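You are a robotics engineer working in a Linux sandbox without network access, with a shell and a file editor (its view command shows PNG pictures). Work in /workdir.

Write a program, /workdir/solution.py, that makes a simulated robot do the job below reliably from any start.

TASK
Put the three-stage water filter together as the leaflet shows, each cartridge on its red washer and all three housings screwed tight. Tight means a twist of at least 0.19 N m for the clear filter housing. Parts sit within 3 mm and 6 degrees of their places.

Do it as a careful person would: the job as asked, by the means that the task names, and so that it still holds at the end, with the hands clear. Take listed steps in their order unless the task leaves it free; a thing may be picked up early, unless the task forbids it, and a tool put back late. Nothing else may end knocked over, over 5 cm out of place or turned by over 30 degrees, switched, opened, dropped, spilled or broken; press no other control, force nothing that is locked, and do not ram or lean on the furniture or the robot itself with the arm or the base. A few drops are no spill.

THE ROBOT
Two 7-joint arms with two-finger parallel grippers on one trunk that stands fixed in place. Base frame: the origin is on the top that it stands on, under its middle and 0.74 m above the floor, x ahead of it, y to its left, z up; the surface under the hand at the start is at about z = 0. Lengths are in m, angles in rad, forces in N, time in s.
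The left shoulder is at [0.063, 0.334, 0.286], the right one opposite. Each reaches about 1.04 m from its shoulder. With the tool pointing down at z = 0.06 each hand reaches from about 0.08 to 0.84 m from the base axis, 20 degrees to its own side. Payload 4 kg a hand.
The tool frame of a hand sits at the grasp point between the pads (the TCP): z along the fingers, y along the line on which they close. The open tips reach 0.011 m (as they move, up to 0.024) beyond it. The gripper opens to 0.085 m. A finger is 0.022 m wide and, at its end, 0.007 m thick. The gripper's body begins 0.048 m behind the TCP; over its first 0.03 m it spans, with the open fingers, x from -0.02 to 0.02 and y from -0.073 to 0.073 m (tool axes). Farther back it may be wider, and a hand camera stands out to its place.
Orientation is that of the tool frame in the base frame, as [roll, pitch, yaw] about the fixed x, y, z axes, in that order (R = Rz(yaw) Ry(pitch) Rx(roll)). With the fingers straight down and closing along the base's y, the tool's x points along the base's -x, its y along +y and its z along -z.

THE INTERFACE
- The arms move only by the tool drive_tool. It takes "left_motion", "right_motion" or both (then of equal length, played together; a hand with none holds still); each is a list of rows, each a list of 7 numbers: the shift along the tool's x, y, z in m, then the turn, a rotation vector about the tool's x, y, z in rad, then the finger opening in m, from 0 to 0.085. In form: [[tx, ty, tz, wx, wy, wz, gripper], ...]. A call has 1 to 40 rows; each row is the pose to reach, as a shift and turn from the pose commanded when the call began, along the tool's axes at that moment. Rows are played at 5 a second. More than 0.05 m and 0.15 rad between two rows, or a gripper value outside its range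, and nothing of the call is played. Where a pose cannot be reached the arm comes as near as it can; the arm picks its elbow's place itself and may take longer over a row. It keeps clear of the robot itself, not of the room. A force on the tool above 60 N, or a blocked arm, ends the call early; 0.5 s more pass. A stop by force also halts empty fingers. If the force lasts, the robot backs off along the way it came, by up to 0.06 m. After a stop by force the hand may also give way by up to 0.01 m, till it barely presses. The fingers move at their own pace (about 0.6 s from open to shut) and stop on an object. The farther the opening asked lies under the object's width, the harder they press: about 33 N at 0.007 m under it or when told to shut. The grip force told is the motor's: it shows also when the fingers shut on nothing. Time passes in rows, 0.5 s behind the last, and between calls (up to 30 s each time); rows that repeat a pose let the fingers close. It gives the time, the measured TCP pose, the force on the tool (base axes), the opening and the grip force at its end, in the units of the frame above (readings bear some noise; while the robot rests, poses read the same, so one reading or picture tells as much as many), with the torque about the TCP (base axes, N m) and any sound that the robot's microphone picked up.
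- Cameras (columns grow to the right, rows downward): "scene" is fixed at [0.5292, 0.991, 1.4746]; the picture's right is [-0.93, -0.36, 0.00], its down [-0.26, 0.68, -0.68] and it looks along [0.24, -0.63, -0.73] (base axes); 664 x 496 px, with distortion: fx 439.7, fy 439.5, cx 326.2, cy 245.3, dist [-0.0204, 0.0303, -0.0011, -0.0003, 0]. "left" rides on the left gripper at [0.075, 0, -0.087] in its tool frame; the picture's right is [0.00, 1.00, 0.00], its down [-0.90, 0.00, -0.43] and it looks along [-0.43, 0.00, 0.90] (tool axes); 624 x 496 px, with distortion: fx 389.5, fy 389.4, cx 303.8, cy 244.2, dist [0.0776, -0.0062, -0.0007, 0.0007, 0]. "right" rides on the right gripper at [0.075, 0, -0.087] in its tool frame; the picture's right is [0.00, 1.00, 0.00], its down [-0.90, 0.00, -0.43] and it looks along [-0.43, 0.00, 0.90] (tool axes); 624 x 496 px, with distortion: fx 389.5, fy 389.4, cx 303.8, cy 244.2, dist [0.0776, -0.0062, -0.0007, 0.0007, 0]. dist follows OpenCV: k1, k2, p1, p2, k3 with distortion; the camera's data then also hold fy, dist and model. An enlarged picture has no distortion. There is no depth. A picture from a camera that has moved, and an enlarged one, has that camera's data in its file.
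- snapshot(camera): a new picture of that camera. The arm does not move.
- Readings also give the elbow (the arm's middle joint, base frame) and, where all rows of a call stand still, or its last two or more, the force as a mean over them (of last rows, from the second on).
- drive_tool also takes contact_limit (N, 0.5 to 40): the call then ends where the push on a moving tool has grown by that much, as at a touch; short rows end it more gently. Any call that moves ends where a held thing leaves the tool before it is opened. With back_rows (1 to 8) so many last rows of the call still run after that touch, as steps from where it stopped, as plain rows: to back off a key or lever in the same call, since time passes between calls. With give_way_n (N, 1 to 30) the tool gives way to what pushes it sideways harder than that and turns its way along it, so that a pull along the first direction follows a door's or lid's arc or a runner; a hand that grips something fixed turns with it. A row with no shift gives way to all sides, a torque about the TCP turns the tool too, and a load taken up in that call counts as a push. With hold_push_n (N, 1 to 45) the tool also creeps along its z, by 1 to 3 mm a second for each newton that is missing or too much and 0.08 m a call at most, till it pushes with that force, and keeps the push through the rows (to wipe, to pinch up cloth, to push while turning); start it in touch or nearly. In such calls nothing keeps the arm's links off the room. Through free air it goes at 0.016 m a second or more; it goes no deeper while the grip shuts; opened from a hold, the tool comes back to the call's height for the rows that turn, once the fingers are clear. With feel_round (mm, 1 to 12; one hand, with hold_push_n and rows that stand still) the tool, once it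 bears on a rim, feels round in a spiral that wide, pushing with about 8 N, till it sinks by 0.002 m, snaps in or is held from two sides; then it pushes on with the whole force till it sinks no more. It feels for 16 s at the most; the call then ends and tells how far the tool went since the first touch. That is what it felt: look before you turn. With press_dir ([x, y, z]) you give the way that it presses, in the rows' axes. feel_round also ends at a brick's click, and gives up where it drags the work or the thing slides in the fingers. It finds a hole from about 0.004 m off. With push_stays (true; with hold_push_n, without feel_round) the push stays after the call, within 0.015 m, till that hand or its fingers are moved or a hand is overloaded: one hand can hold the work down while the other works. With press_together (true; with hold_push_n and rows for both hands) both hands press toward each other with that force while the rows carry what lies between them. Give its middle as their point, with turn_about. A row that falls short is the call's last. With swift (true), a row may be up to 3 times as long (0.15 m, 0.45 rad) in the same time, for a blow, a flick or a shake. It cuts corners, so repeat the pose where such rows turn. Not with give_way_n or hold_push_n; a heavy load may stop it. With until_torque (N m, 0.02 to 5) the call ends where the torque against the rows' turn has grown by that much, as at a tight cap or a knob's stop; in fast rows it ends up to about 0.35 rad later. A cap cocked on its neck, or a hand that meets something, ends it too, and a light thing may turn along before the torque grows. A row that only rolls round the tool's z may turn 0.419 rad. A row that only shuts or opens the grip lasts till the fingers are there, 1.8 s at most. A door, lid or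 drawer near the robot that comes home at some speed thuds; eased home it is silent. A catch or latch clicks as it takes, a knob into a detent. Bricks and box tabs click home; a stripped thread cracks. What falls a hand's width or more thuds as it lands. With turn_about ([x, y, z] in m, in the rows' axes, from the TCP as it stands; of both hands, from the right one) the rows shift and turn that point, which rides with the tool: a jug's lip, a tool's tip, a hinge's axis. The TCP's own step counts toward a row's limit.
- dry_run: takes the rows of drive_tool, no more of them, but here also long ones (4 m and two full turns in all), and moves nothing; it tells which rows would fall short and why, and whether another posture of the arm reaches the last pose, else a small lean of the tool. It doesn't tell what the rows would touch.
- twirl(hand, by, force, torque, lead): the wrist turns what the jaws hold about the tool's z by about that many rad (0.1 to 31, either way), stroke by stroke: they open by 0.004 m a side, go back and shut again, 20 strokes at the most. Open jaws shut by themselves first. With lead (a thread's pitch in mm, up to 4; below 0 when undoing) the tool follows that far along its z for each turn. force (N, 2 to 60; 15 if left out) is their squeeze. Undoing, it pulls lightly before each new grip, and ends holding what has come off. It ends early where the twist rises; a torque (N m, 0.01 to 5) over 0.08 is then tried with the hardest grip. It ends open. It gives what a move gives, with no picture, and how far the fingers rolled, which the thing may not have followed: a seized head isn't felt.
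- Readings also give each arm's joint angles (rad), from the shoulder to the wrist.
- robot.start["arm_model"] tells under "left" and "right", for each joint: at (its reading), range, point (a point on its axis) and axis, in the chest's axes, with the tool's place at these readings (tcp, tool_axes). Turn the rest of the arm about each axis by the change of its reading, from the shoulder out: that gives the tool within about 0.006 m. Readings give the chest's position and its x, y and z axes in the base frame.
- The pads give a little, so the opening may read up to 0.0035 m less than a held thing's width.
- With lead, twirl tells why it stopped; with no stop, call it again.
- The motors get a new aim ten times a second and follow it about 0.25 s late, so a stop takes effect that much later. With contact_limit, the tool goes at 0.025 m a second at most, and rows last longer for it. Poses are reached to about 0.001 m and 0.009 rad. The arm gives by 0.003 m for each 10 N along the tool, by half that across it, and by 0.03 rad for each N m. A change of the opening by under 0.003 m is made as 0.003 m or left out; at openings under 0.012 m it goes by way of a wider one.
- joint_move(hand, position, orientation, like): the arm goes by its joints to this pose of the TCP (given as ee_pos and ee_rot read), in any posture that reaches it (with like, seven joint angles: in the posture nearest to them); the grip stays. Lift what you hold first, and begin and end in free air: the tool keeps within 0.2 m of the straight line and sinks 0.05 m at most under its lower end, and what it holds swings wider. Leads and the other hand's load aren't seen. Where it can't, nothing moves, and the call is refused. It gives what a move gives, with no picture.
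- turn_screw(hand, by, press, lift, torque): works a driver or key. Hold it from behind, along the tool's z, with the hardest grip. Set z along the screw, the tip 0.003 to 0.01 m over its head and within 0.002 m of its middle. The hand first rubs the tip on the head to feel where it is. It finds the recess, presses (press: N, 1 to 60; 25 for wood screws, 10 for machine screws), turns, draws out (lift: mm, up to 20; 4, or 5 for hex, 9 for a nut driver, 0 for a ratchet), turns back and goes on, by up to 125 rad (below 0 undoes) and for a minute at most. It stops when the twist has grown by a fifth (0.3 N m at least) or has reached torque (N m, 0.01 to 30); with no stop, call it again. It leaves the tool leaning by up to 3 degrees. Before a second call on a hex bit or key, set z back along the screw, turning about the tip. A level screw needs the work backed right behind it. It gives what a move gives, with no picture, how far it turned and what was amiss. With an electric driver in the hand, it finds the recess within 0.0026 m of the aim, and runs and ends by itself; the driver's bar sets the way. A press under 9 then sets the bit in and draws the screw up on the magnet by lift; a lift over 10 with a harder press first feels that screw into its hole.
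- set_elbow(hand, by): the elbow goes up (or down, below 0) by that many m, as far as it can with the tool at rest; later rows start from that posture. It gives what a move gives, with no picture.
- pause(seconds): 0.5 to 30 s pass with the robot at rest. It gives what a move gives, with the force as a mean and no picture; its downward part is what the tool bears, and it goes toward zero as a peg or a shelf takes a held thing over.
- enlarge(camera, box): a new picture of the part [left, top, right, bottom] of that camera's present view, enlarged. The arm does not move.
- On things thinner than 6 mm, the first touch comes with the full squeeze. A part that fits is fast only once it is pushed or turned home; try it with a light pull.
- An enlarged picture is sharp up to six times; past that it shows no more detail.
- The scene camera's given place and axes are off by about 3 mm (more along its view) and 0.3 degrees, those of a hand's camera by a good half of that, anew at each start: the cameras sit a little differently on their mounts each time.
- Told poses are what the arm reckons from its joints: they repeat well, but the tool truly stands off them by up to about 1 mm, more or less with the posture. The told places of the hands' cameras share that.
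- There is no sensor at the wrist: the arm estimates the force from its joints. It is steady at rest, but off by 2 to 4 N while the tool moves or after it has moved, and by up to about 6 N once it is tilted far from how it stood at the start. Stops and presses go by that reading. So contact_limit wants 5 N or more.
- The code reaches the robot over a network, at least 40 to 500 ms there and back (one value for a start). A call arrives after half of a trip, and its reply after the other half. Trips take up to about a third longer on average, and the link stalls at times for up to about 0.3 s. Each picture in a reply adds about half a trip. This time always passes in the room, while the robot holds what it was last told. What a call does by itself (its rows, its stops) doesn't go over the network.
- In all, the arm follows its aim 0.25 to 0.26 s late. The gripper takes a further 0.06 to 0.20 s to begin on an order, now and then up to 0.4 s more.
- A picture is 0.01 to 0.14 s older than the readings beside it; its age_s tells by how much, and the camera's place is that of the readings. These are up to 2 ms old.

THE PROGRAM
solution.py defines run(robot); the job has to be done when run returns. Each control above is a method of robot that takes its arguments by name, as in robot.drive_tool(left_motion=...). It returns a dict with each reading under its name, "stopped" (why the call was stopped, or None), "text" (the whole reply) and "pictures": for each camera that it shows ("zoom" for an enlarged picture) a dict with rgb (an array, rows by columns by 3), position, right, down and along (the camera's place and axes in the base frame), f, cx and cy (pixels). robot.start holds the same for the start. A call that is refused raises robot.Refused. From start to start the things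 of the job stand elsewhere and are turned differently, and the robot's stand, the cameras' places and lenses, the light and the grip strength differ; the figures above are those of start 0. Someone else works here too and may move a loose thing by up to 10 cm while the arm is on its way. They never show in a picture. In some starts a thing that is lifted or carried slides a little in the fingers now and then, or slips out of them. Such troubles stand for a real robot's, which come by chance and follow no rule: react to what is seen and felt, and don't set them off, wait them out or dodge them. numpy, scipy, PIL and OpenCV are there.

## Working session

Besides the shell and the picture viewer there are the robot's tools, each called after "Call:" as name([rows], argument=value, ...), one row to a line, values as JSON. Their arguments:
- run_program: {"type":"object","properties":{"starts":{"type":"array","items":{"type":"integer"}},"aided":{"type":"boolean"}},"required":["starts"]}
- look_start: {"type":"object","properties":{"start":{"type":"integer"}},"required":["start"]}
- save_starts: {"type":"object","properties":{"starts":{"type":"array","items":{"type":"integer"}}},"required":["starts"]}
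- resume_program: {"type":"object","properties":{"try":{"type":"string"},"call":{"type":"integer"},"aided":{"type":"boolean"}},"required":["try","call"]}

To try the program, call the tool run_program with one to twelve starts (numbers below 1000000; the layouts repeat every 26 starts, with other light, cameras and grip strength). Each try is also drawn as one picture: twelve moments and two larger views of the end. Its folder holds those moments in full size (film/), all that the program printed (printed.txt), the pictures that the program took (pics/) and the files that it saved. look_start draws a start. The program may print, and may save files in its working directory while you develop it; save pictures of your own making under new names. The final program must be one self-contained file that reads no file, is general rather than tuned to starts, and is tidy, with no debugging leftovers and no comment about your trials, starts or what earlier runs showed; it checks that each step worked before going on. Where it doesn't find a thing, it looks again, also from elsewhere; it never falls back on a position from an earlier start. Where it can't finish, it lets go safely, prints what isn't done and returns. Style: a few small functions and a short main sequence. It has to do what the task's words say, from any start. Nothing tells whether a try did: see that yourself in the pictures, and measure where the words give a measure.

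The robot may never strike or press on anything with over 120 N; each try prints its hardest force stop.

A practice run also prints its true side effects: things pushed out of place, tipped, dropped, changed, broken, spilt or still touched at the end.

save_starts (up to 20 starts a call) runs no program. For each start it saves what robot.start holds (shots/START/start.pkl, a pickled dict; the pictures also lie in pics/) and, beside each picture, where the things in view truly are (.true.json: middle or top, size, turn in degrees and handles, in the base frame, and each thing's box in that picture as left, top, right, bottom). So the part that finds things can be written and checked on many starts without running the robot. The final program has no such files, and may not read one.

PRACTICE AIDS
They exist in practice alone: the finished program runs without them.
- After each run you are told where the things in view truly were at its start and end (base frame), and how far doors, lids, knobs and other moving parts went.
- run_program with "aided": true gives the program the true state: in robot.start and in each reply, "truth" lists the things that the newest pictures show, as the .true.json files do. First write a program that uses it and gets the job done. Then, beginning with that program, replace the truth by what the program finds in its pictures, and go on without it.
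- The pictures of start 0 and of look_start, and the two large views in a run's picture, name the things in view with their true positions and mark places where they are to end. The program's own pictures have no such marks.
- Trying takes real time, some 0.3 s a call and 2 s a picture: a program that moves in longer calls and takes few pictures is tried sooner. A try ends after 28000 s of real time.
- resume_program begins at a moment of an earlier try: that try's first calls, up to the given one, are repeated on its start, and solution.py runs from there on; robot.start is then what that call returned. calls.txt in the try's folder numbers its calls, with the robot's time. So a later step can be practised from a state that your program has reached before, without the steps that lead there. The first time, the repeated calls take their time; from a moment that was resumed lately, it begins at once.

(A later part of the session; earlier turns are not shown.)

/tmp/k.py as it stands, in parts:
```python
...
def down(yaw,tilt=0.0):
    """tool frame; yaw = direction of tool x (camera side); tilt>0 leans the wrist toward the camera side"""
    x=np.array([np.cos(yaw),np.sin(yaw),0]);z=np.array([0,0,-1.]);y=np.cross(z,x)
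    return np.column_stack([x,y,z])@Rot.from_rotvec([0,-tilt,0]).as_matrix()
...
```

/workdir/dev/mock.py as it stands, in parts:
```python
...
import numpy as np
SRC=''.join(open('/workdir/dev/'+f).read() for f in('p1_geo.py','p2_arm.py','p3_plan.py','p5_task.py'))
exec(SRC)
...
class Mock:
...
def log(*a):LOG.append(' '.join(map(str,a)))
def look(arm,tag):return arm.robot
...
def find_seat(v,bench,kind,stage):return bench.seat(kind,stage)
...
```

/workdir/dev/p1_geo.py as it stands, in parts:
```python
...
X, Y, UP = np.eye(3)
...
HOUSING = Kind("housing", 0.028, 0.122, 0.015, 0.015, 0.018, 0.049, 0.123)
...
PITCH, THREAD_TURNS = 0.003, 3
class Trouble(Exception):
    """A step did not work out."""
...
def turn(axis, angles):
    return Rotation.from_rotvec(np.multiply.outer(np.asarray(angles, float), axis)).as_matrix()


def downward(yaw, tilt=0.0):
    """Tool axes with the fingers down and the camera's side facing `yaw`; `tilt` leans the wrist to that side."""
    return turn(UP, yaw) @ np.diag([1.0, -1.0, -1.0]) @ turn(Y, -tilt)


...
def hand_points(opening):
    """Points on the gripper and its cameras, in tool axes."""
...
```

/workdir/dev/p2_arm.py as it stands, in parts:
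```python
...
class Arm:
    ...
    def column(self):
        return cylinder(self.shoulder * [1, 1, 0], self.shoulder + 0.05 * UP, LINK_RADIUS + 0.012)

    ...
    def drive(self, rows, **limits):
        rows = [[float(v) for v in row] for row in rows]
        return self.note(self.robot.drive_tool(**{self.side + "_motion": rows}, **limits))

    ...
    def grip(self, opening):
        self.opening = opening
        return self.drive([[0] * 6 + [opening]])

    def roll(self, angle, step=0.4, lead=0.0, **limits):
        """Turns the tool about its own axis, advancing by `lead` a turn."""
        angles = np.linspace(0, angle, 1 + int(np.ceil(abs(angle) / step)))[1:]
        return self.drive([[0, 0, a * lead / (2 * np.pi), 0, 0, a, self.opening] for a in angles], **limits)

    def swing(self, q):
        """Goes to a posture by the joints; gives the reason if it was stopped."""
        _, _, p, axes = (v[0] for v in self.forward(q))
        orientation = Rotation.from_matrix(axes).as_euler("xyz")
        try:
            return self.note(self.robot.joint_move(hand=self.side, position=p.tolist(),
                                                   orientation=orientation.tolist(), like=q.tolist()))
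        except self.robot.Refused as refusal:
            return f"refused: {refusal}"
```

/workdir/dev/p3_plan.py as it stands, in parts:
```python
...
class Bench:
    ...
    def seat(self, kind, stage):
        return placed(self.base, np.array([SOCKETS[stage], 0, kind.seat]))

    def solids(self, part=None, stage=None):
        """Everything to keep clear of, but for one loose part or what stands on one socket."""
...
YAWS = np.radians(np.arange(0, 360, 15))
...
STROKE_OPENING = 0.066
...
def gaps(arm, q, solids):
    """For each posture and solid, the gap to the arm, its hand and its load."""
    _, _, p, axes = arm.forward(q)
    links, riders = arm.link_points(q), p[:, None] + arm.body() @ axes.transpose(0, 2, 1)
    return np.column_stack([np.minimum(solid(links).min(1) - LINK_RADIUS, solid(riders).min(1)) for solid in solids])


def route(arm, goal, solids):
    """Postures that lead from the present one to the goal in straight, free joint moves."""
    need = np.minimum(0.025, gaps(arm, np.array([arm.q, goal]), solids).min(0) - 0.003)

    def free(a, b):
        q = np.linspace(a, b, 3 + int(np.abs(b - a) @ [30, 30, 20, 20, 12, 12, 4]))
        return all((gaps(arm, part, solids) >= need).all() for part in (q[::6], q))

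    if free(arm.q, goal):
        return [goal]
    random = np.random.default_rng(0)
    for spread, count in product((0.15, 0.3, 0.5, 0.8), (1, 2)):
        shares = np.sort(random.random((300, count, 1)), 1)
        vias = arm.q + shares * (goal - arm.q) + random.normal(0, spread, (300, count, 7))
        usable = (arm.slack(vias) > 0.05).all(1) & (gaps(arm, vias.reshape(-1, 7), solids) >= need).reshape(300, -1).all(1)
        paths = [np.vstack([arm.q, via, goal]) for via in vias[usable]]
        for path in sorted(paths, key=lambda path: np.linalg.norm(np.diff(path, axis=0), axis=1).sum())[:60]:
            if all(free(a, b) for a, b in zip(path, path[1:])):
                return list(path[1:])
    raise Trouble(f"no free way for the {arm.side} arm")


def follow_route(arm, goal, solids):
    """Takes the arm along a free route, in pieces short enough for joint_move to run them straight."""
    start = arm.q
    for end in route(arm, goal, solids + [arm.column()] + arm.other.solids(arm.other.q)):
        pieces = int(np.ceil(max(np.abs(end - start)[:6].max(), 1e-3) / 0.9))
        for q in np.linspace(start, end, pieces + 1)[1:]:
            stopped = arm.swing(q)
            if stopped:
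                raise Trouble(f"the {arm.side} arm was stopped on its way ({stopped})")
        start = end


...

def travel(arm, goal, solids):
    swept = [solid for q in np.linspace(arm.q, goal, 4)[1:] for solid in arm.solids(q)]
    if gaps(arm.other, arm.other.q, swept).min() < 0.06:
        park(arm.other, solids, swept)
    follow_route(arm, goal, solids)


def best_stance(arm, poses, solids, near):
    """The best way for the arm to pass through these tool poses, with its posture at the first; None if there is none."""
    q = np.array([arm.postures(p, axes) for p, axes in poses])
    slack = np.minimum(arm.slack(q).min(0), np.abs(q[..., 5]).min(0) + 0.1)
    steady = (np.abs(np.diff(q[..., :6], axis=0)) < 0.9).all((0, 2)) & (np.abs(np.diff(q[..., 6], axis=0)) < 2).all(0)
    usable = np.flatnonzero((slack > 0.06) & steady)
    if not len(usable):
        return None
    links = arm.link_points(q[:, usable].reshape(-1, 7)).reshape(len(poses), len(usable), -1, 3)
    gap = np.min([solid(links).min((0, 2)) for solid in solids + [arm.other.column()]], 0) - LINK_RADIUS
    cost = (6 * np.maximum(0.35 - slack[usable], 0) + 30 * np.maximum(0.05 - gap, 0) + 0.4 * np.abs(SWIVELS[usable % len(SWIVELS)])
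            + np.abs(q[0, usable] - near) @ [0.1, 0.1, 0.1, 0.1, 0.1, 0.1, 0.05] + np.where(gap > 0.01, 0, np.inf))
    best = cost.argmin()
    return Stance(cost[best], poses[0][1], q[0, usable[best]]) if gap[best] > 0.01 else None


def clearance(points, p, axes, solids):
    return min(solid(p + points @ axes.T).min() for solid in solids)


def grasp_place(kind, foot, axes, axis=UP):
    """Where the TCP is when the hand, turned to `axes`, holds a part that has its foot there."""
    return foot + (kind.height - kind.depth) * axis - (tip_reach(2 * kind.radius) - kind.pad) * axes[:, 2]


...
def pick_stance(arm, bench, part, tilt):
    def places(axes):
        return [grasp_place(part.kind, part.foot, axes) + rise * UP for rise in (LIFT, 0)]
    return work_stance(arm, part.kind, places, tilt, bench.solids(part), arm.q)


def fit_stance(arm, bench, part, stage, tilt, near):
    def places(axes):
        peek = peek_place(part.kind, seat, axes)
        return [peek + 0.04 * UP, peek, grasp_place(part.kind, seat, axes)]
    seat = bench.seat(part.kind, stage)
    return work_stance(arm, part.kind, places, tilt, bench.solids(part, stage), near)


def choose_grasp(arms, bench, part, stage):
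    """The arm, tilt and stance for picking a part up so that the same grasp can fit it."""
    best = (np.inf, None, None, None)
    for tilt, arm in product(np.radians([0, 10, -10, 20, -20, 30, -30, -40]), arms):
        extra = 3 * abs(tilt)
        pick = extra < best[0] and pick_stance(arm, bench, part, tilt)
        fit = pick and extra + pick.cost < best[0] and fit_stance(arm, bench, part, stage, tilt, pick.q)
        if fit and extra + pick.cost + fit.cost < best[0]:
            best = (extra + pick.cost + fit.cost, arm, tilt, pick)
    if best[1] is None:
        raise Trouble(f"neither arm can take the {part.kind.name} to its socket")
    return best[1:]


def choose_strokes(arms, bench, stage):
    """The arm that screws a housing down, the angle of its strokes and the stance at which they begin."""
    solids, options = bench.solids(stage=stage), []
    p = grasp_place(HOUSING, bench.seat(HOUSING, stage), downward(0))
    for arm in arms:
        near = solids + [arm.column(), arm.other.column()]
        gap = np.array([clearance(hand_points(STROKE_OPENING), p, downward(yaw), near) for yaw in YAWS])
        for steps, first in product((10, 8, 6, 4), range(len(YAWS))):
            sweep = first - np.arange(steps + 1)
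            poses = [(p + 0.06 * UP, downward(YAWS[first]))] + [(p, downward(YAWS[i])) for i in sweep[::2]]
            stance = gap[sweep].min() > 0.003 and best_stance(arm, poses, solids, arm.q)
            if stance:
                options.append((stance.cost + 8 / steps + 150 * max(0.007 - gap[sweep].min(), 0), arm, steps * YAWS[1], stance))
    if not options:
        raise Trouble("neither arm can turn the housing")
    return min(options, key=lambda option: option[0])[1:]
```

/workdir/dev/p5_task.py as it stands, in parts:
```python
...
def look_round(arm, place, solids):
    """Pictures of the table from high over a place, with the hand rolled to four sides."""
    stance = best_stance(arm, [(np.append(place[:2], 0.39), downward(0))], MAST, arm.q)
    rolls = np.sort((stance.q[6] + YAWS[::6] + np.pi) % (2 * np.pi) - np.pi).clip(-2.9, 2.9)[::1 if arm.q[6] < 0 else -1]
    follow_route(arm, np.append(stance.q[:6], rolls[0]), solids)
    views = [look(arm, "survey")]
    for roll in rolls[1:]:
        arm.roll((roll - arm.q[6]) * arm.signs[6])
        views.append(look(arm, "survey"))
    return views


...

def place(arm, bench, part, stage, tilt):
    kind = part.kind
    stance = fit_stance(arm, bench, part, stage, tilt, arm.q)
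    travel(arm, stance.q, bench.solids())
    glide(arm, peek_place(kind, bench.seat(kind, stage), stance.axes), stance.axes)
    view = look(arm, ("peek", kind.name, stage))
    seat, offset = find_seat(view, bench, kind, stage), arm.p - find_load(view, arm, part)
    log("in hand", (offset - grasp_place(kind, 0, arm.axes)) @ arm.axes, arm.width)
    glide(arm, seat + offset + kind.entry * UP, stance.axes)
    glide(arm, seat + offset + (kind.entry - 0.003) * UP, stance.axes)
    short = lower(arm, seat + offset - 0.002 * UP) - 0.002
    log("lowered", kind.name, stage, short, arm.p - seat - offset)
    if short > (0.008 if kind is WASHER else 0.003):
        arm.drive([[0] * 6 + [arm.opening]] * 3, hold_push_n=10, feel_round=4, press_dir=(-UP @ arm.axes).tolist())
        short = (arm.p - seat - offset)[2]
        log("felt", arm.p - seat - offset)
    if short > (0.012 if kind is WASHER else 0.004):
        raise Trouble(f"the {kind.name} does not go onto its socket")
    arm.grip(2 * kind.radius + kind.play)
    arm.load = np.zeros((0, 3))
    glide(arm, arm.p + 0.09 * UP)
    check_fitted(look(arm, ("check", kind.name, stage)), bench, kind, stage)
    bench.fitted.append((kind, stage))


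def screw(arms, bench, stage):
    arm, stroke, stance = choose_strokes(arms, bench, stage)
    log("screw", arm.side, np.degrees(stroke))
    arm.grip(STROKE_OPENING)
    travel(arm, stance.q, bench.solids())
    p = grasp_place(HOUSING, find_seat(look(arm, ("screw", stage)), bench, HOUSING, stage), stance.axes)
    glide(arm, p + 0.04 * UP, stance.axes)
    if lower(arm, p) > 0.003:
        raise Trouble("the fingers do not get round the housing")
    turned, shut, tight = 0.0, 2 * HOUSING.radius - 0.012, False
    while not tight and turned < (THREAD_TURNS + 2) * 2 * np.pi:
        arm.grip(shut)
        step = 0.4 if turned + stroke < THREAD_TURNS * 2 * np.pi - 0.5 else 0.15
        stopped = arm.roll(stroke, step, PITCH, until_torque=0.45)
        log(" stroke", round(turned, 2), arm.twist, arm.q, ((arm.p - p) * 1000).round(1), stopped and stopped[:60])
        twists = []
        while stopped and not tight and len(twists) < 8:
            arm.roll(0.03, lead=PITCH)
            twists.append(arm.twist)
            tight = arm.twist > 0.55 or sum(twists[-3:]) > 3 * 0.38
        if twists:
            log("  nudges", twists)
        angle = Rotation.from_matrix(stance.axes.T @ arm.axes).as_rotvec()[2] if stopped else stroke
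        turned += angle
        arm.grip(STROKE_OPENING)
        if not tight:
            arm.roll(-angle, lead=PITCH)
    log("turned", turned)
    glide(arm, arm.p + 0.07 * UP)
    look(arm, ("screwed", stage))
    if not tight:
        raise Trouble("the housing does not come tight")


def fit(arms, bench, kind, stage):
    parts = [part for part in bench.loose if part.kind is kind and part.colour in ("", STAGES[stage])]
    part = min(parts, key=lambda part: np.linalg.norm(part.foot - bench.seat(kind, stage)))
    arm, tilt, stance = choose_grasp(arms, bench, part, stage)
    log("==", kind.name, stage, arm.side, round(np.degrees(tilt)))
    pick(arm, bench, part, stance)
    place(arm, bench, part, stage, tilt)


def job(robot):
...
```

```bash
cd /workdir/dev; python3 - <<'E'
s=open('p3_plan.py').read()
a=s.index("def follow_route");b=s.index("def best_stance")
s=s[:a]+'''def travel(arm, goal, solids):
    """Takes the arm along a free route, in pieces short enough for joint_move to run them straight."""
    start, ends = arm.q, route(arm, goal, solids + [arm.column()] + arm.other.solids(arm.other.q))
    if not ends:
        raise Trouble(f"no free way for the {arm.side} arm")
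    for end in ends:
        pieces = int(np.ceil(max(np.abs(end - start)[:6].max(), 1e-3) / 0.9))
        for q in np.linspace(start, end, pieces + 1)[1:]:
            stopped = arm.swing(q)
            if stopped:
                raise Trouble(f"the {arm.side} arm was stopped on its way ({stopped})")
        start = end


def make_room(arm, postures, solids):
    """Takes the other arm up and out of the space that this one is about to sweep."""
    idle, options = arm.other, []
    swept = [solid for a, b in zip([arm.q] + postures, postures) for q in np.linspace(a, b, 3) for solid in arm.solids(q)]
    if gaps(idle, idle.q, swept).min() > 0.08:
        return
    for x, y, yaw in product((0.25, 0.4, 0.52), (0.12, 0.25, 0.4, 0.55, 0.66), YAWS[::6]):
        stance = best_stance(idle, [(np.array([x, y * np.sign(idle.shoulder[1]), 0.4]), downward(yaw))], solids, idle.q)
        if stance and gaps(idle, stance.q, solids).min() > 0.01:
            options.append((stance.cost - 20 * min(gaps(idle, stance.q, swept).min(), 0.15), stance.q))
    for _, q in sorted(options, key=lambda option: option[0])[:6]:
        if route(idle, q, solids + [idle.column()] + arm.solids(arm.q)):
            return travel(idle, q, solids)


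'''+s[b:]
s=s.replace('''    raise Trouble(f"no free way for the {arm.side} arm")


def travel''','''    return []


def travel''').replace('in straight, free joint moves."""','in straight, free joint moves; none if none are found."""')
a=s.index("def choose_grasp");b=s.index("def choose_strokes")
s=s[:a]+'''def choose_grasp(arms, bench, part, stage):
    """The arm, and its stances for picking a part up and for fitting it with the same grasp."""
    lowest, best = np.inf, None
    for tilt, arm in product(np.radians([0, 10, -10, 20, -20, 30, -30, -40]), arms):
        extra = 3 * abs(tilt)
        pick = extra < lowest and pick_stance(arm, bench, part, tilt)
        fit = pick and extra + pick.cost < lowest and fit_stance(arm, bench, part, stage, tilt, pick.q)
        if fit and extra + pick.cost + fit.cost < lowest:
            lowest, best = extra + pick.cost + fit.cost, (arm, pick, fit)
    if not best:
        raise Trouble(f"neither arm can take the {part.kind.name} to its socket")
    return best


'''+s[b:]
open('p3_plan.py','w').write(s)
s=open('p5_task.py').read()
s=s.replace("follow_route(","travel(")
s=s.replace("def place(arm, bench, part, stage, tilt):","def place(arm, bench, part, stage, stance):").replace("    stance = fit_stance(arm, bench, part, stage, tilt, arm.q)\n","")
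s=s.replace('''    arm, tilt, stance = choose_grasp(arms, bench, part, stage)
    log("==", kind.name, stage, arm.side, round(np.degrees(tilt)))
    pick(arm, bench, part, stance)
    place(arm, bench, part, stage, tilt)
''','''    arm, over_part, over_socket = choose_grasp(arms, bench, part, stage)
    log("==", kind.name, stage, arm.side, round(np.degrees(np.arcsin(-over_part.axes[2, 0]))))
    make_room(arm, [over_part.q, over_socket.q], bench.solids())
    pick(arm, bench, part, over_part)
    place(arm, bench, part, stage, over_socket)
''')
s=s.replace("    arm.grip(STROKE_OPENING)\n    travel(","    make_room(arm, [stance.q], bench.solids())\n    arm.grip(STROKE_OPENING)\n    travel(")
open('p5_task.py','w').write(s)
E
cat > par.sh <<'E'
#!/bin/bash
# par.sh script from to
export OMP_NUM_THREADS=1 OPENBLAS_NUM_THREADS=1
(python3 $1 $(seq $2 2 $3) > /tmp/a.txt 2>&1 & python3 $1 $(seq $(($2+1)) 2 $3) > /tmp/b.txt 2>&1; wait); sort -s -n -k1,1 /tmp/a.txt /tmp/b.txt
E
chmod +x par.sh; ./par.sh mock.py 0 51 | cut -c1-200
```

```text
0 ok sim 434s calls 289 cpu 7s []
1 ok sim 480s calls 303 cpu 19s ['limit right [ 1.5  -0.92  0.73  1.73  0.66  2.09  0.62]']
2 ok sim 516s calls 318 cpu 20s []
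3 ok sim 482s calls 302 cpu 19s []
4 ok sim 487s calls 304 cpu 26s []
5 ok sim 498s calls 316 cpu 16s []
6 ok sim 494s calls 308 cpu 24s []
7 ok sim 478s calls 300 cpu 12s []
8 ok sim 482s calls 305 cpu 19s []
9 ok sim 482s calls 302 cpu 14s ['limit right [ 1.5  -0.9   0.73  1.74  0.63  2.06  0.58]']
10 ok sim 505s calls 312 cpu 19s []
11 ok sim 484s calls 304 cpu 24s []
12 ok sim 421s calls 280 cpu 6s []
13 ok sim 495s calls 309 cpu 21s []
14 ok sim 492s calls 307 cpu 22s []
15 ok sim 513s calls 311 cpu 21s []
16 ok sim 498s calls 305 cpu 15s ['limit right [ 1.51 -0.94  0.73  1.72  0.68  2.1   0.63]']
17 ok sim 482s calls 300 cpu 15s ['limit right [ 1.49 -0.91  0.73  1.74  0.64  2.07  0.6 ]']
18 ok sim 480s calls 299 cpu 11s []
19 ok sim 482s calls 297 cpu 12s []
20 ok sim 496s calls 306 cpu 18s []
21 ok sim 469s calls 300 cpu 10s []
22 ok sim 481s calls 303 cpu 15s ['limit right [-1.51  0.92 -2.44  1.75  0.63  2.09 -1.01]']
23 ok sim 483s calls 306 cpu 19s []
24 ok sim 513s calls 331 cpu 15s []
25 ok sim 500s calls 324 cpu 13s []
26 ok sim 431s calls 289 cpu 6s []
27 ok sim 482s calls 305 cpu 22s ['limit right [ 1.5  -0.93  0.73  1.72  0.67  2.1   0.63]']
28 ok sim 504s calls 313 cpu 20s []
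29 ok sim 481s calls 302 cpu 16s []
30 ok sim 498s calls 305 cpu 17s []
31 ok sim 496s calls 314 cpu 14s []
32 ok sim 510s calls 310 cpu 15s []
33 ok sim 476s calls 294 cpu 11s []
34 ok sim 485s calls 304 cpu 15s []
35 ok sim 488s calls 304 cpu 13s ['limit right [ 1.5  -0.9   0.73  1.75  0.63  2.05  0.57]']
36 ok sim 497s calls 307 cpu 14s []
37 ok sim 489s calls 304 cpu 20s []
38 ok sim 425s calls 282 cpu 7s []
39 ok sim 500s calls 304 cpu 25s []
40 ok sim 496s calls 306 cpu 21s []
41 ok sim 500s calls 310 cpu 16s []
42 ok sim 481s calls 299 cpu 21s ['limit right [ 1.5  -0.93  0.73  1.72  0.67  2.09  0.63]']
43 ok sim 481s calls 301 cpu 16s ['limit right [ 1.49 -0.91  0.73  1.73  0.65  2.07  0.61]']
44 ok sim 485s calls 301 cpu 12s []
45 FAIL ['screw right 149.99999999999997', '== housing 0 right -30'] Trouble: neither arm can turn the housing sim 415s calls 255 cpu 12s []
46 ok sim 487s calls 304 cpu 16s []
47 FAIL ['screw right 149.99999999999997', '== housing 0 right 30'] Trouble: neither arm can turn the housing sim 411s calls 263 cpu 11s []
48 ok sim 477s calls 301 cpu 16s ['limit right [-1.51  0.92 -2.44  1.75  0.63  2.09 -1.01]']
49 FAIL ['== housing 2 right -40', 'screw left 90.0'] Trouble: no free way for the left arm sim 226s calls 140 cpu 11s []
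50 ok sim 504s calls 310 cpu 25s []
51 ok sim 480s calls 302 cpu 12s []
```

```bash
cd /workdir/dev; python3 - <<'E'
s=open('p2_arm.py').read()
a=s.index("    def roll(");b=s.index("    def swing")
s=s[:a]+'''    def roll(self, angle, axis=UP, step=0.4, lead=0.0, **limits):
        """Turns the tool about one of its own directions, advancing along that by `lead` a turn."""
        angles = np.linspace(0, angle, 2 + int(abs(angle) / step))[1:]
        return self.drive([[*a * lead / (2 * np.pi) * axis, *a * axis, self.opening] for a in angles], **limits)

'''+s[b:]
open('p2_arm.py','w').write(s)
s=open('p3_plan.py').read()
a=s.index("def choose_strokes")
s=s[:a]+'''def choose_strokes(arms, bench, stage):
    """The arm that screws a housing down, the angle of its strokes and the stance at which they begin."""
    solids, options = bench.solids(stage=stage) + [arm.column() for arm in arms], []
    p = grasp_place(HOUSING, bench.seat(HOUSING, stage), downward(0))
    for tilt in np.radians([0, 10, -10]):
        gap = np.array([clearance(hand_points(STROKE_OPENING), p, downward(yaw, tilt), solids) for yaw in YAWS])
        for arm, steps, first in product(arms, (10, 8, 6, 4), range(len(YAWS))):
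            sweep = first - np.arange(steps + 1)
            poses = [(p + rise * UP, downward(YAWS[i], tilt)) for rise, i in [(0.055, first), *product([0], sweep[::2])]]
            stance = gap[sweep].min() > 0.003 and best_stance(arm, poses, solids, arm.q)
            if stance:
                options.append((stance.cost + 8 / steps + 150 * max(0.007 - gap[sweep].min(), 0), arm, steps * YAWS[1], stance))
        if options:
            return min(options, key=lambda option: option[0])[1:]
    raise Trouble("neither arm can turn the housing")
'''
s=s.replace("solids, options = bench.solids(stage=stage) + [arm.column() for arm in arms], []","solids, columns, options = bench.solids(stage=stage), [arm.column() for arm in arms], []").replace("downward(yaw, tilt), solids) for yaw in YAWS])","downward(yaw, tilt), solids + columns) for yaw in YAWS])")
open('p3_plan.py','w').write(s)
s=open('p5_task.py').read()
s=s.replace("    p = grasp_place(HOUSING, find_seat(look(arm, (\"screw\", stage)), bench, HOUSING, stage), stance.axes)\n","    p = grasp_place(HOUSING, find_seat(look(arm, (\"screw\", stage)), bench, HOUSING, stage), downward(0))\n    down = -stance.axes[2]\n    fastest = 0.4 if down[2] > 0.999 else 0.14\n")
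s=s.replace("step = 0.4 if turned + stroke < THREAD_TURNS * 2 * np.pi - 0.5 else 0.15","step = fastest if turned + stroke < THREAD_TURNS * 2 * np.pi - 0.5 else 0.14")
s=s.replace("arm.roll(stroke, step, PITCH,","arm.roll(stroke, down, step, PITCH,").replace("arm.roll(0.03, lead=PITCH)","arm.roll(0.03, down, lead=PITCH)").replace("arm.roll(-angle, lead=PITCH)","arm.roll(-angle, down, fastest, PITCH)")
s=s.replace(".as_rotvec()[2] if stopped",".as_rotvec() @ down if stopped")
open('p5_task.py','w').write(s)
E
cat > t4.py <<'E'
import sys
exec(open('mock.py').read().split("if __name__")[0])
_route=route
def route(arm,goal,solids):
    r=_route(arm,goal,solids)
    if not r:
        print(arm.side,'from',arm.q,arm.p,'to',goal,'other',arm.other.p,arm.other.q)
        g=gaps(arm,np.linspace(arm.q,goal,30),solids);print(g[0],g[-1],g.min(0),sep='\n')
    return r
for n in (49,45,47):
    m=Mock(n)
    try:job(m);print(n,'ok',m.warn[:1])
    except Exception as e:print(n,e)
E
python3 t4.py
```

```text
left from [-1.928 -0.178 -1.949  1.473 -0.166  1.602 -1.603] [0.389 0.233 0.398] to [ 1.314  0.717  0.     1.104 -0.     1.321 -0.529] other [ 0.263 -0.55   0.402] [ 0.472 -0.164  1.118  1.615  0.147  1.598 -2.497]
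[0.381 0.343 0.48  0.264 0.426 0.483 0.547 0.44  0.495 0.559 0.372 0.437 0.507 0.494 0.062 0.022 1.046 1.006 0.434 0.241 0.815 0.745 0.21  0.547 0.505 0.496 0.642]
[0.198 0.16  0.022 0.218 0.169 0.13  0.127 0.183 0.145 0.142 0.123 0.053 0.043 0.028 0.217 0.177 0.54  0.5   0.241 0.163 0.262 0.216 0.188 0.043 0.04  0.175 0.134]
[ 0.198  0.16   0.022  0.122  0.169  0.13   0.127  0.183  0.145  0.142  0.119  0.053  0.043  0.028 -0.031 -0.048  0.54   0.5    0.241  0.163  0.262  0.216  0.188  0.043  0.04   0.175  0.134]
49 no free way for the left arm
45 ok []
47 ok []
```

```bash
cd /workdir/dev; ls -la; cat p1_geo.py p2_arm.py
```

```text
total 200
drwxr-xr-x 2 agent agent  4096 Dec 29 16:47 .
drwxr-xr-x 8 agent agent  4096 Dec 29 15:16 ..
-rw-r--r-- 1 agent agent  2756 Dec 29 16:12 aid.py
-rw-r--r-- 1 agent agent  1206 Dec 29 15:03 cam.py
-rw-r--r-- 1 agent agent   419 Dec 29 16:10 data.py
-rw-r--r-- 1 agent agent   767 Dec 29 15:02 e1.py
-rw-r--r-- 1 agent agent  1189 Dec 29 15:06 e2.py
-rw-r--r-- 1 agent agent   623 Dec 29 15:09 e3.py
-rw-r--r-- 1 agent agent   559 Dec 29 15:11 e4.py
-rw-r--r-- 1 agent agent   248 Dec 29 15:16 e5.py
-rw-r--r-- 1 agent agent   223 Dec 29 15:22 e6.py
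-rw-r--r-- 1 agent agent   591 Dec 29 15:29 e7.py
-rw-r--r-- 1 agent agent  1530 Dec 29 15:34 e8.py
-rw-r--r-- 1 agent agent   530 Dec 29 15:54 e9.py
-rw-r--r-- 1 agent agent  4152 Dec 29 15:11 kin.py
-rw-r--r-- 1 agent agent 60326 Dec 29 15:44 layouts.pkl
-rw-r--r-- 1 agent agent   754 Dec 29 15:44 layouts.py
-rw-r--r-- 1 agent agent  2069 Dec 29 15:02 lib0.py
-rw-r--r-- 1 agent agent  3232 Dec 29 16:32 mock.py
-rw-r--r-- 1 agent agent   742 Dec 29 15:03 mont.py
-rw-r--r-- 1 agent agent  4162 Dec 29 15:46 p1_geo.py
-rw-r--r-- 1 agent agent  6639 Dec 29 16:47 p2_arm.py
-rw-r--r-- 1 agent agent 10578 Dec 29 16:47 p3_plan.py
-rw-r--r-- 1 agent agent  7309 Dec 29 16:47 p5_task.py
-rwxr-xr-x 1 agent agent   229 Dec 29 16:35 par.sh
-rw-r--r-- 1 agent agent   452 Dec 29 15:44 t1.py
-rw-r--r-- 1 agent agent  1731 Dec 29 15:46 t2.py
-rw-r--r-- 1 agent agent  2090 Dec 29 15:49 t3.py
-rw-r--r-- 1 agent agent   449 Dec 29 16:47 t4.py
"""Assembles the three-stage water filter: washers, cartridges, then housings screwed tight."""
from collections import namedtuple
from dataclasses import dataclass, field
from itertools import product

import cv2
import numpy as np
from scipy.spatial.transform import Rotation

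X, Y, UP = np.eye(3)

# Sizes in m. A part is gripped `depth` under its top and `pad` from the fingertips, which come down `play` wider than it.
# Its foot is at the height `seat` when it rests on its socket, and passes over all that is there `entry` higher up.
Kind = namedtuple("Kind", "name radius height depth pad play seat entry")
WASHER = Kind("washer", 0.020, 0.005, 0.0025, 0.004, 0.010, 0.052, 0.035)
CARTRIDGE = Kind("cartridge", 0.020, 0.100, 0.015, 0.015, 0.018, 0.057, 0.028)
HOUSING = Kind("housing", 0.028, 0.122, 0.015, 0.015, 0.018, 0.049, 0.123)
STAGES = ("white", "black", "orange")  # the leaflet's order, from the inlet to the tap
SOCKETS = (-0.110, -0.025, 0.060)  # along the base, from its middle toward the tap
SOCKET_TOP, SPIGOT_TOP, BASE_TOP, TRAY_FLOOR, PEG_TOP = 0.052, 0.072, 0.038, 0.004, 0.013
PITCH, THREAD_TURNS = 0.003, 3


class Trouble(Exception):
    """A step did not work out."""


# ---------------------------------------------------------------- geometry

def unit(v):
    return v / np.linalg.norm(v, axis=-1, keepdims=True)


def turn(axis, angles):
    return Rotation.from_rotvec(np.multiply.outer(np.asarray(angles, float), axis)).as_matrix()


def downward(yaw, tilt=0.0):
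    """Tool axes with the fingers down and the camera's side facing `yaw`; `tilt` leans the wrist to that side."""
    return turn(UP, yaw) @ np.diag([1.0, -1.0, -1.0]) @ turn(Y, -tilt)


def circle(radius, z, count=24):
    a = np.arange(count) * 2 * np.pi / count
    return np.column_stack([radius * np.cos(a), radius * np.sin(a), np.full(count, z)])


def cylinder(a, b, radius):
    """A solid, given as its function of distance."""
    a, b = np.asarray(a, float), np.asarray(b, float)
    axis, half = unit(b - a), np.linalg.norm(b - a) / 2

    def distance(points):
        offset = points - (a + b) / 2
        along = offset @ axis
        side = np.sqrt(np.maximum((offset ** 2).sum(-1) - along ** 2, 0)) - radius
        end = np.abs(along) - half
        return np.hypot(np.maximum(side, 0), np.maximum(end, 0)) + np.minimum(np.maximum(side, end), 0)
    return distance


def placed(pose, points):
    """Points of a thing that stands on the table at (x, y, yaw), in the robot's frame."""
    return points @ turn(UP, pose[2]).T + [pose[0], pose[1], 0]


def box(low, high):
    return np.column_stack([np.vstack([np.eye(3), -np.eye(3)]), np.append(high, np.negative(low))])


def block(faces, pose=(0, 0, 0)):
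    """A convex solid from faces (outward normal, offset), standing at (x, y, yaw)."""
    faces = np.array(faces, float)
    normals = faces[:, :3] @ turn(UP, pose[2]).T
    return lambda points: ((points - [pose[0], pose[1], 0]) @ normals.T - faces[:, 3]).max(-1)


def part_points(kind):
    return np.vstack([circle(kind.radius, z, 12) for z in np.linspace(0, kind.height, 2 + int(kind.height / 0.05))])


def tip_reach(opening):
    """How far the fingertips stand beyond the TCP."""
    return 0.024 - 0.0575 + np.sqrt(0.0575 ** 2 - (opening / 2 - 0.006) ** 2)


def hand_points(opening):
    """Points on the gripper and its cameras, in tool axes."""
    y, tip = opening / 2, tip_reach(opening)
    profile = [(0.011, y, tip), (0.011, y + 0.007, tip), (0.011, y + 0.013, tip - 0.008), (0.011, y + 0.013, tip - 0.022),
               (0.014, y + 0.014, tip - 0.035), (0.014, y + 0.033, tip - 0.042), (0.019, y, tip - 0.055),
               (0.012, y / 2 + 0.051, tip / 2 - 0.05), (0.012, 0.070, -0.065), (0.012, 0.070, -0.083)]
    fingers = [(a * x, b * y, z) for x, y, z in profile for a in (-1, 0, 1) for b in (-1, 1)]
    camera = [(x, b * 0.014, z) for x, z in ((0.05, -0.105), (0.064, -0.09), (0.089, -0.078), (0.1, -0.1)) for b in (-1, 1)]
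    collar = [(x, y, -0.137) for x in (0.05, 0.08) for y in (-0.047, 0, 0.047)]
    return np.vstack([fingers, camera, collar, circle(0.038, -0.098, 10), circle(0.038, -0.14, 10)])


# ---------------------------------------------------------------- the arms

LINK_RADIUS = 0.05
SWIVELS = np.radians(np.arange(-75, 76, 15))


def euler_zyz(axes):
    """Both sets of z, y, z joint angles that give these axes."""
    a = np.arctan2(axes[:, 1, 2], axes[:, 0, 2])
    b = np.arccos(np.clip(axes[:, 2, 2], -1, 1))
    c = np.arctan2(axes[:, 2, 1], -axes[:, 2, 0])
    return np.column_stack([a, b, c]), np.column_stack([a - np.copysign(np.pi, a), -b, c - np.copysign(np.pi, c)])


class Arm:
    """One arm: its kinematics, its last readings and its moves."""

    def __init__(self, robot, side):
        self.robot, self.side = robot, side
        model, chest = robot.start["arm_model"][side], np.array(robot.start["chest position"])
        self.joints = list(zip(np.array(model["point"]) + chest, unit(np.array(model["axis"])), model["at"]))
        self.tool = np.array(model["tcp"]) + chest, np.array(model["tool_axes"]).T
        self.low, self.high = np.array(model["range"]).T
        points, axes, tcp, tool = (v[0] for v in self.forward(np.zeros(7)))
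        self.signs, self.stretched = np.sign(axes.sum(1)), tool
        self.shoulder = np.append(points[0, :2], points[1, 2])
        self.lengths = np.diff([*points[[1, 3, 5], 2], tcp[2]])
        self.opening, self.load, self.other, self.camera_shift = 0.085, np.zeros((0, 3)), None, np.zeros(3)
        self.note(robot.start)

    def note(self, reply):
        """Takes over the readings of a reply; gives the reason if the call was stopped."""
        self.p = np.array(reply[self.side + "_ee_pos"])
        self.axes = Rotation.from_euler("xyz", reply[self.side + "_ee_rot"]).as_matrix()
        self.q = np.array(reply[self.side + "_joint angles"])
        self.width, self.twist = reply[self.side + "_width"], reply[self.side + "_wrist_torque"][2]
        return reply["stopped"]

    def forward(self, q):
        """Joint points, joint axes, TCP and tool axes for rows of joint angles."""
        q = np.atleast_2d(q)
        rotation, shift, points, axes = np.tile(np.eye(3), (len(q), 1, 1)), np.zeros((len(q), 3)), [], []
        for (point, axis, at), angles in zip(self.joints, q.T):
            points.append(rotation @ point + shift)
            axes.append(rotation @ axis)
            rotation = rotation @ turn(axis, angles - at)
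            shift = points[-1] - rotation @ point
        return np.stack(points, 1), np.stack(axes, 1), rotation @ self.tool[0] + shift, rotation @ self.tool[1]

    def postures(self, p, axes):
        """Rough joint angles for a tool pose, for each swing of the elbow; out of range where it is too far or near."""
        upper, fore, hand = self.lengths
        wrist = p - hand * axes[:, 2] - self.shoulder
        d = np.linalg.norm(wrist)
        bend = np.arccos(np.clip((d * d - upper ** 2 - fore ** 2) / (2 * upper * fore), -1, 1))
        lift = np.arctan2(fore * np.sin(bend), upper + fore * np.cos(bend))
        shoulder = turn(wrist / d, SWIVELS) @ turn(UP, np.arctan2(wrist[1], wrist[0])) @ turn(Y, np.arccos(wrist[2] / d) - lift)
        rest = (shoulder @ turn(Y, bend)).transpose(0, 2, 1) @ axes @ self.stretched.T
        return self.signs * np.vstack([np.column_stack([a, np.full(len(a), bend), b])
                                       for a, b in product(euler_zyz(shoulder), euler_zyz(rest))])

    def follow(self, q, p, axes):
        """The joint angles near q that give a tool pose exactly."""
        for _ in range(4):
            points, hinges, tcp, tool = (v[0] for v in self.forward(q))
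            error = np.append(p - tcp, Rotation.from_matrix(axes @ tool.T).as_rotvec())
            jacobian = np.hstack([np.cross(hinges, tcp - points), hinges])
            q = q + jacobian @ np.linalg.solve(jacobian.T @ jacobian + 1e-4 * np.eye(6), error)
        return q

    def slack(self, q):
        """How far the joints are from their ends, and the elbow from being stretched."""
        return np.minimum(np.minimum(q - self.low, self.high - q).min(-1), q[..., 3] - 0.35)

    def link_points(self, q):
        points, _, tcp, tool = self.forward(q)
        elbow, wrist = points[:, 3], points[:, 5]
        return np.stack([self.shoulder + s * (elbow - self.shoulder) for s in (0.75, 1)]
                        + [elbow + s * (wrist - elbow) for s in (0.25, 0.5, 0.75, 1)]
                        + [tcp - s * tool[:, :, 2] for s in (0.25, 0.2)], 1)

    def body(self):
        return np.vstack([hand_points(self.width), self.load])

    def column(self):
        return cylinder(self.shoulder * [1, 1, 0], self.shoulder + 0.05 * UP, LINK_RADIUS + 0.012)

    def solids(self, q):
        points, _, tcp, _ = (v[0] for v in self.forward(q))
        links = [(self.shoulder, points[3], LINK_RADIUS), (points[3], points[5], LINK_RADIUS), (points[5], tcp, 0.085)]
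        return [self.column()] + [cylinder(a - 0.04 * unit(b - a), b + 0.04 * unit(b - a), r + 0.012) for a, b, r in links]

    def drive(self, rows, **limits):
        rows = [[float(v) for v in row] for row in rows]
        return self.note(self.robot.drive_tool(**{self.side + "_motion": rows}, **limits))

    def slide(self, p, axes=None, step=0.03, **limits):
        """Moves the tool in a straight line; gives the reason if it was stopped."""
        shift = self.axes.T @ (p - self.p)
        twist = np.zeros(3) if axes is None else Rotation.from_matrix(self.axes.T @ axes).as_rotvec()
        count = int(np.clip(np.ceil(max(np.linalg.norm(shift) / step, np.linalg.norm(twist) / 0.12)), 1, 40))
        return self.drive([[*shift * i / count, *twist * i / count, self.opening] for i in range(1, count + 1)], **limits)

    def grip(self, opening):
        self.opening = opening
        return self.drive([[0] * 6 + [opening]])

    def roll(self, angle, axis=UP, step=0.4, lead=0.0, **limits):
        """Turns the tool about one of its own directions, advancing along that by `lead` a turn."""
        angles = np.linspace(0, angle, 2 + int(abs(angle) / step))[1:]
        return self.drive([[*a * lead / (2 * np.pi) * axis, *a * axis, self.opening] for a in angles], **limits)

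    def swing(self, q):
        """Goes to a posture by the joints; gives the reason if it was stopped."""
        _, _, p, axes = (v[0] for v in self.forward(q))
        orientation = Rotation.from_matrix(axes).as_euler("xyz")
        try:
            return self.note(self.robot.joint_move(hand=self.side, position=p.tolist(),
                                                   orientation=orientation.tolist(), like=q.tolist()))
        except self.robot.Refused as refusal:
            return f"refused: {refusal}"
```

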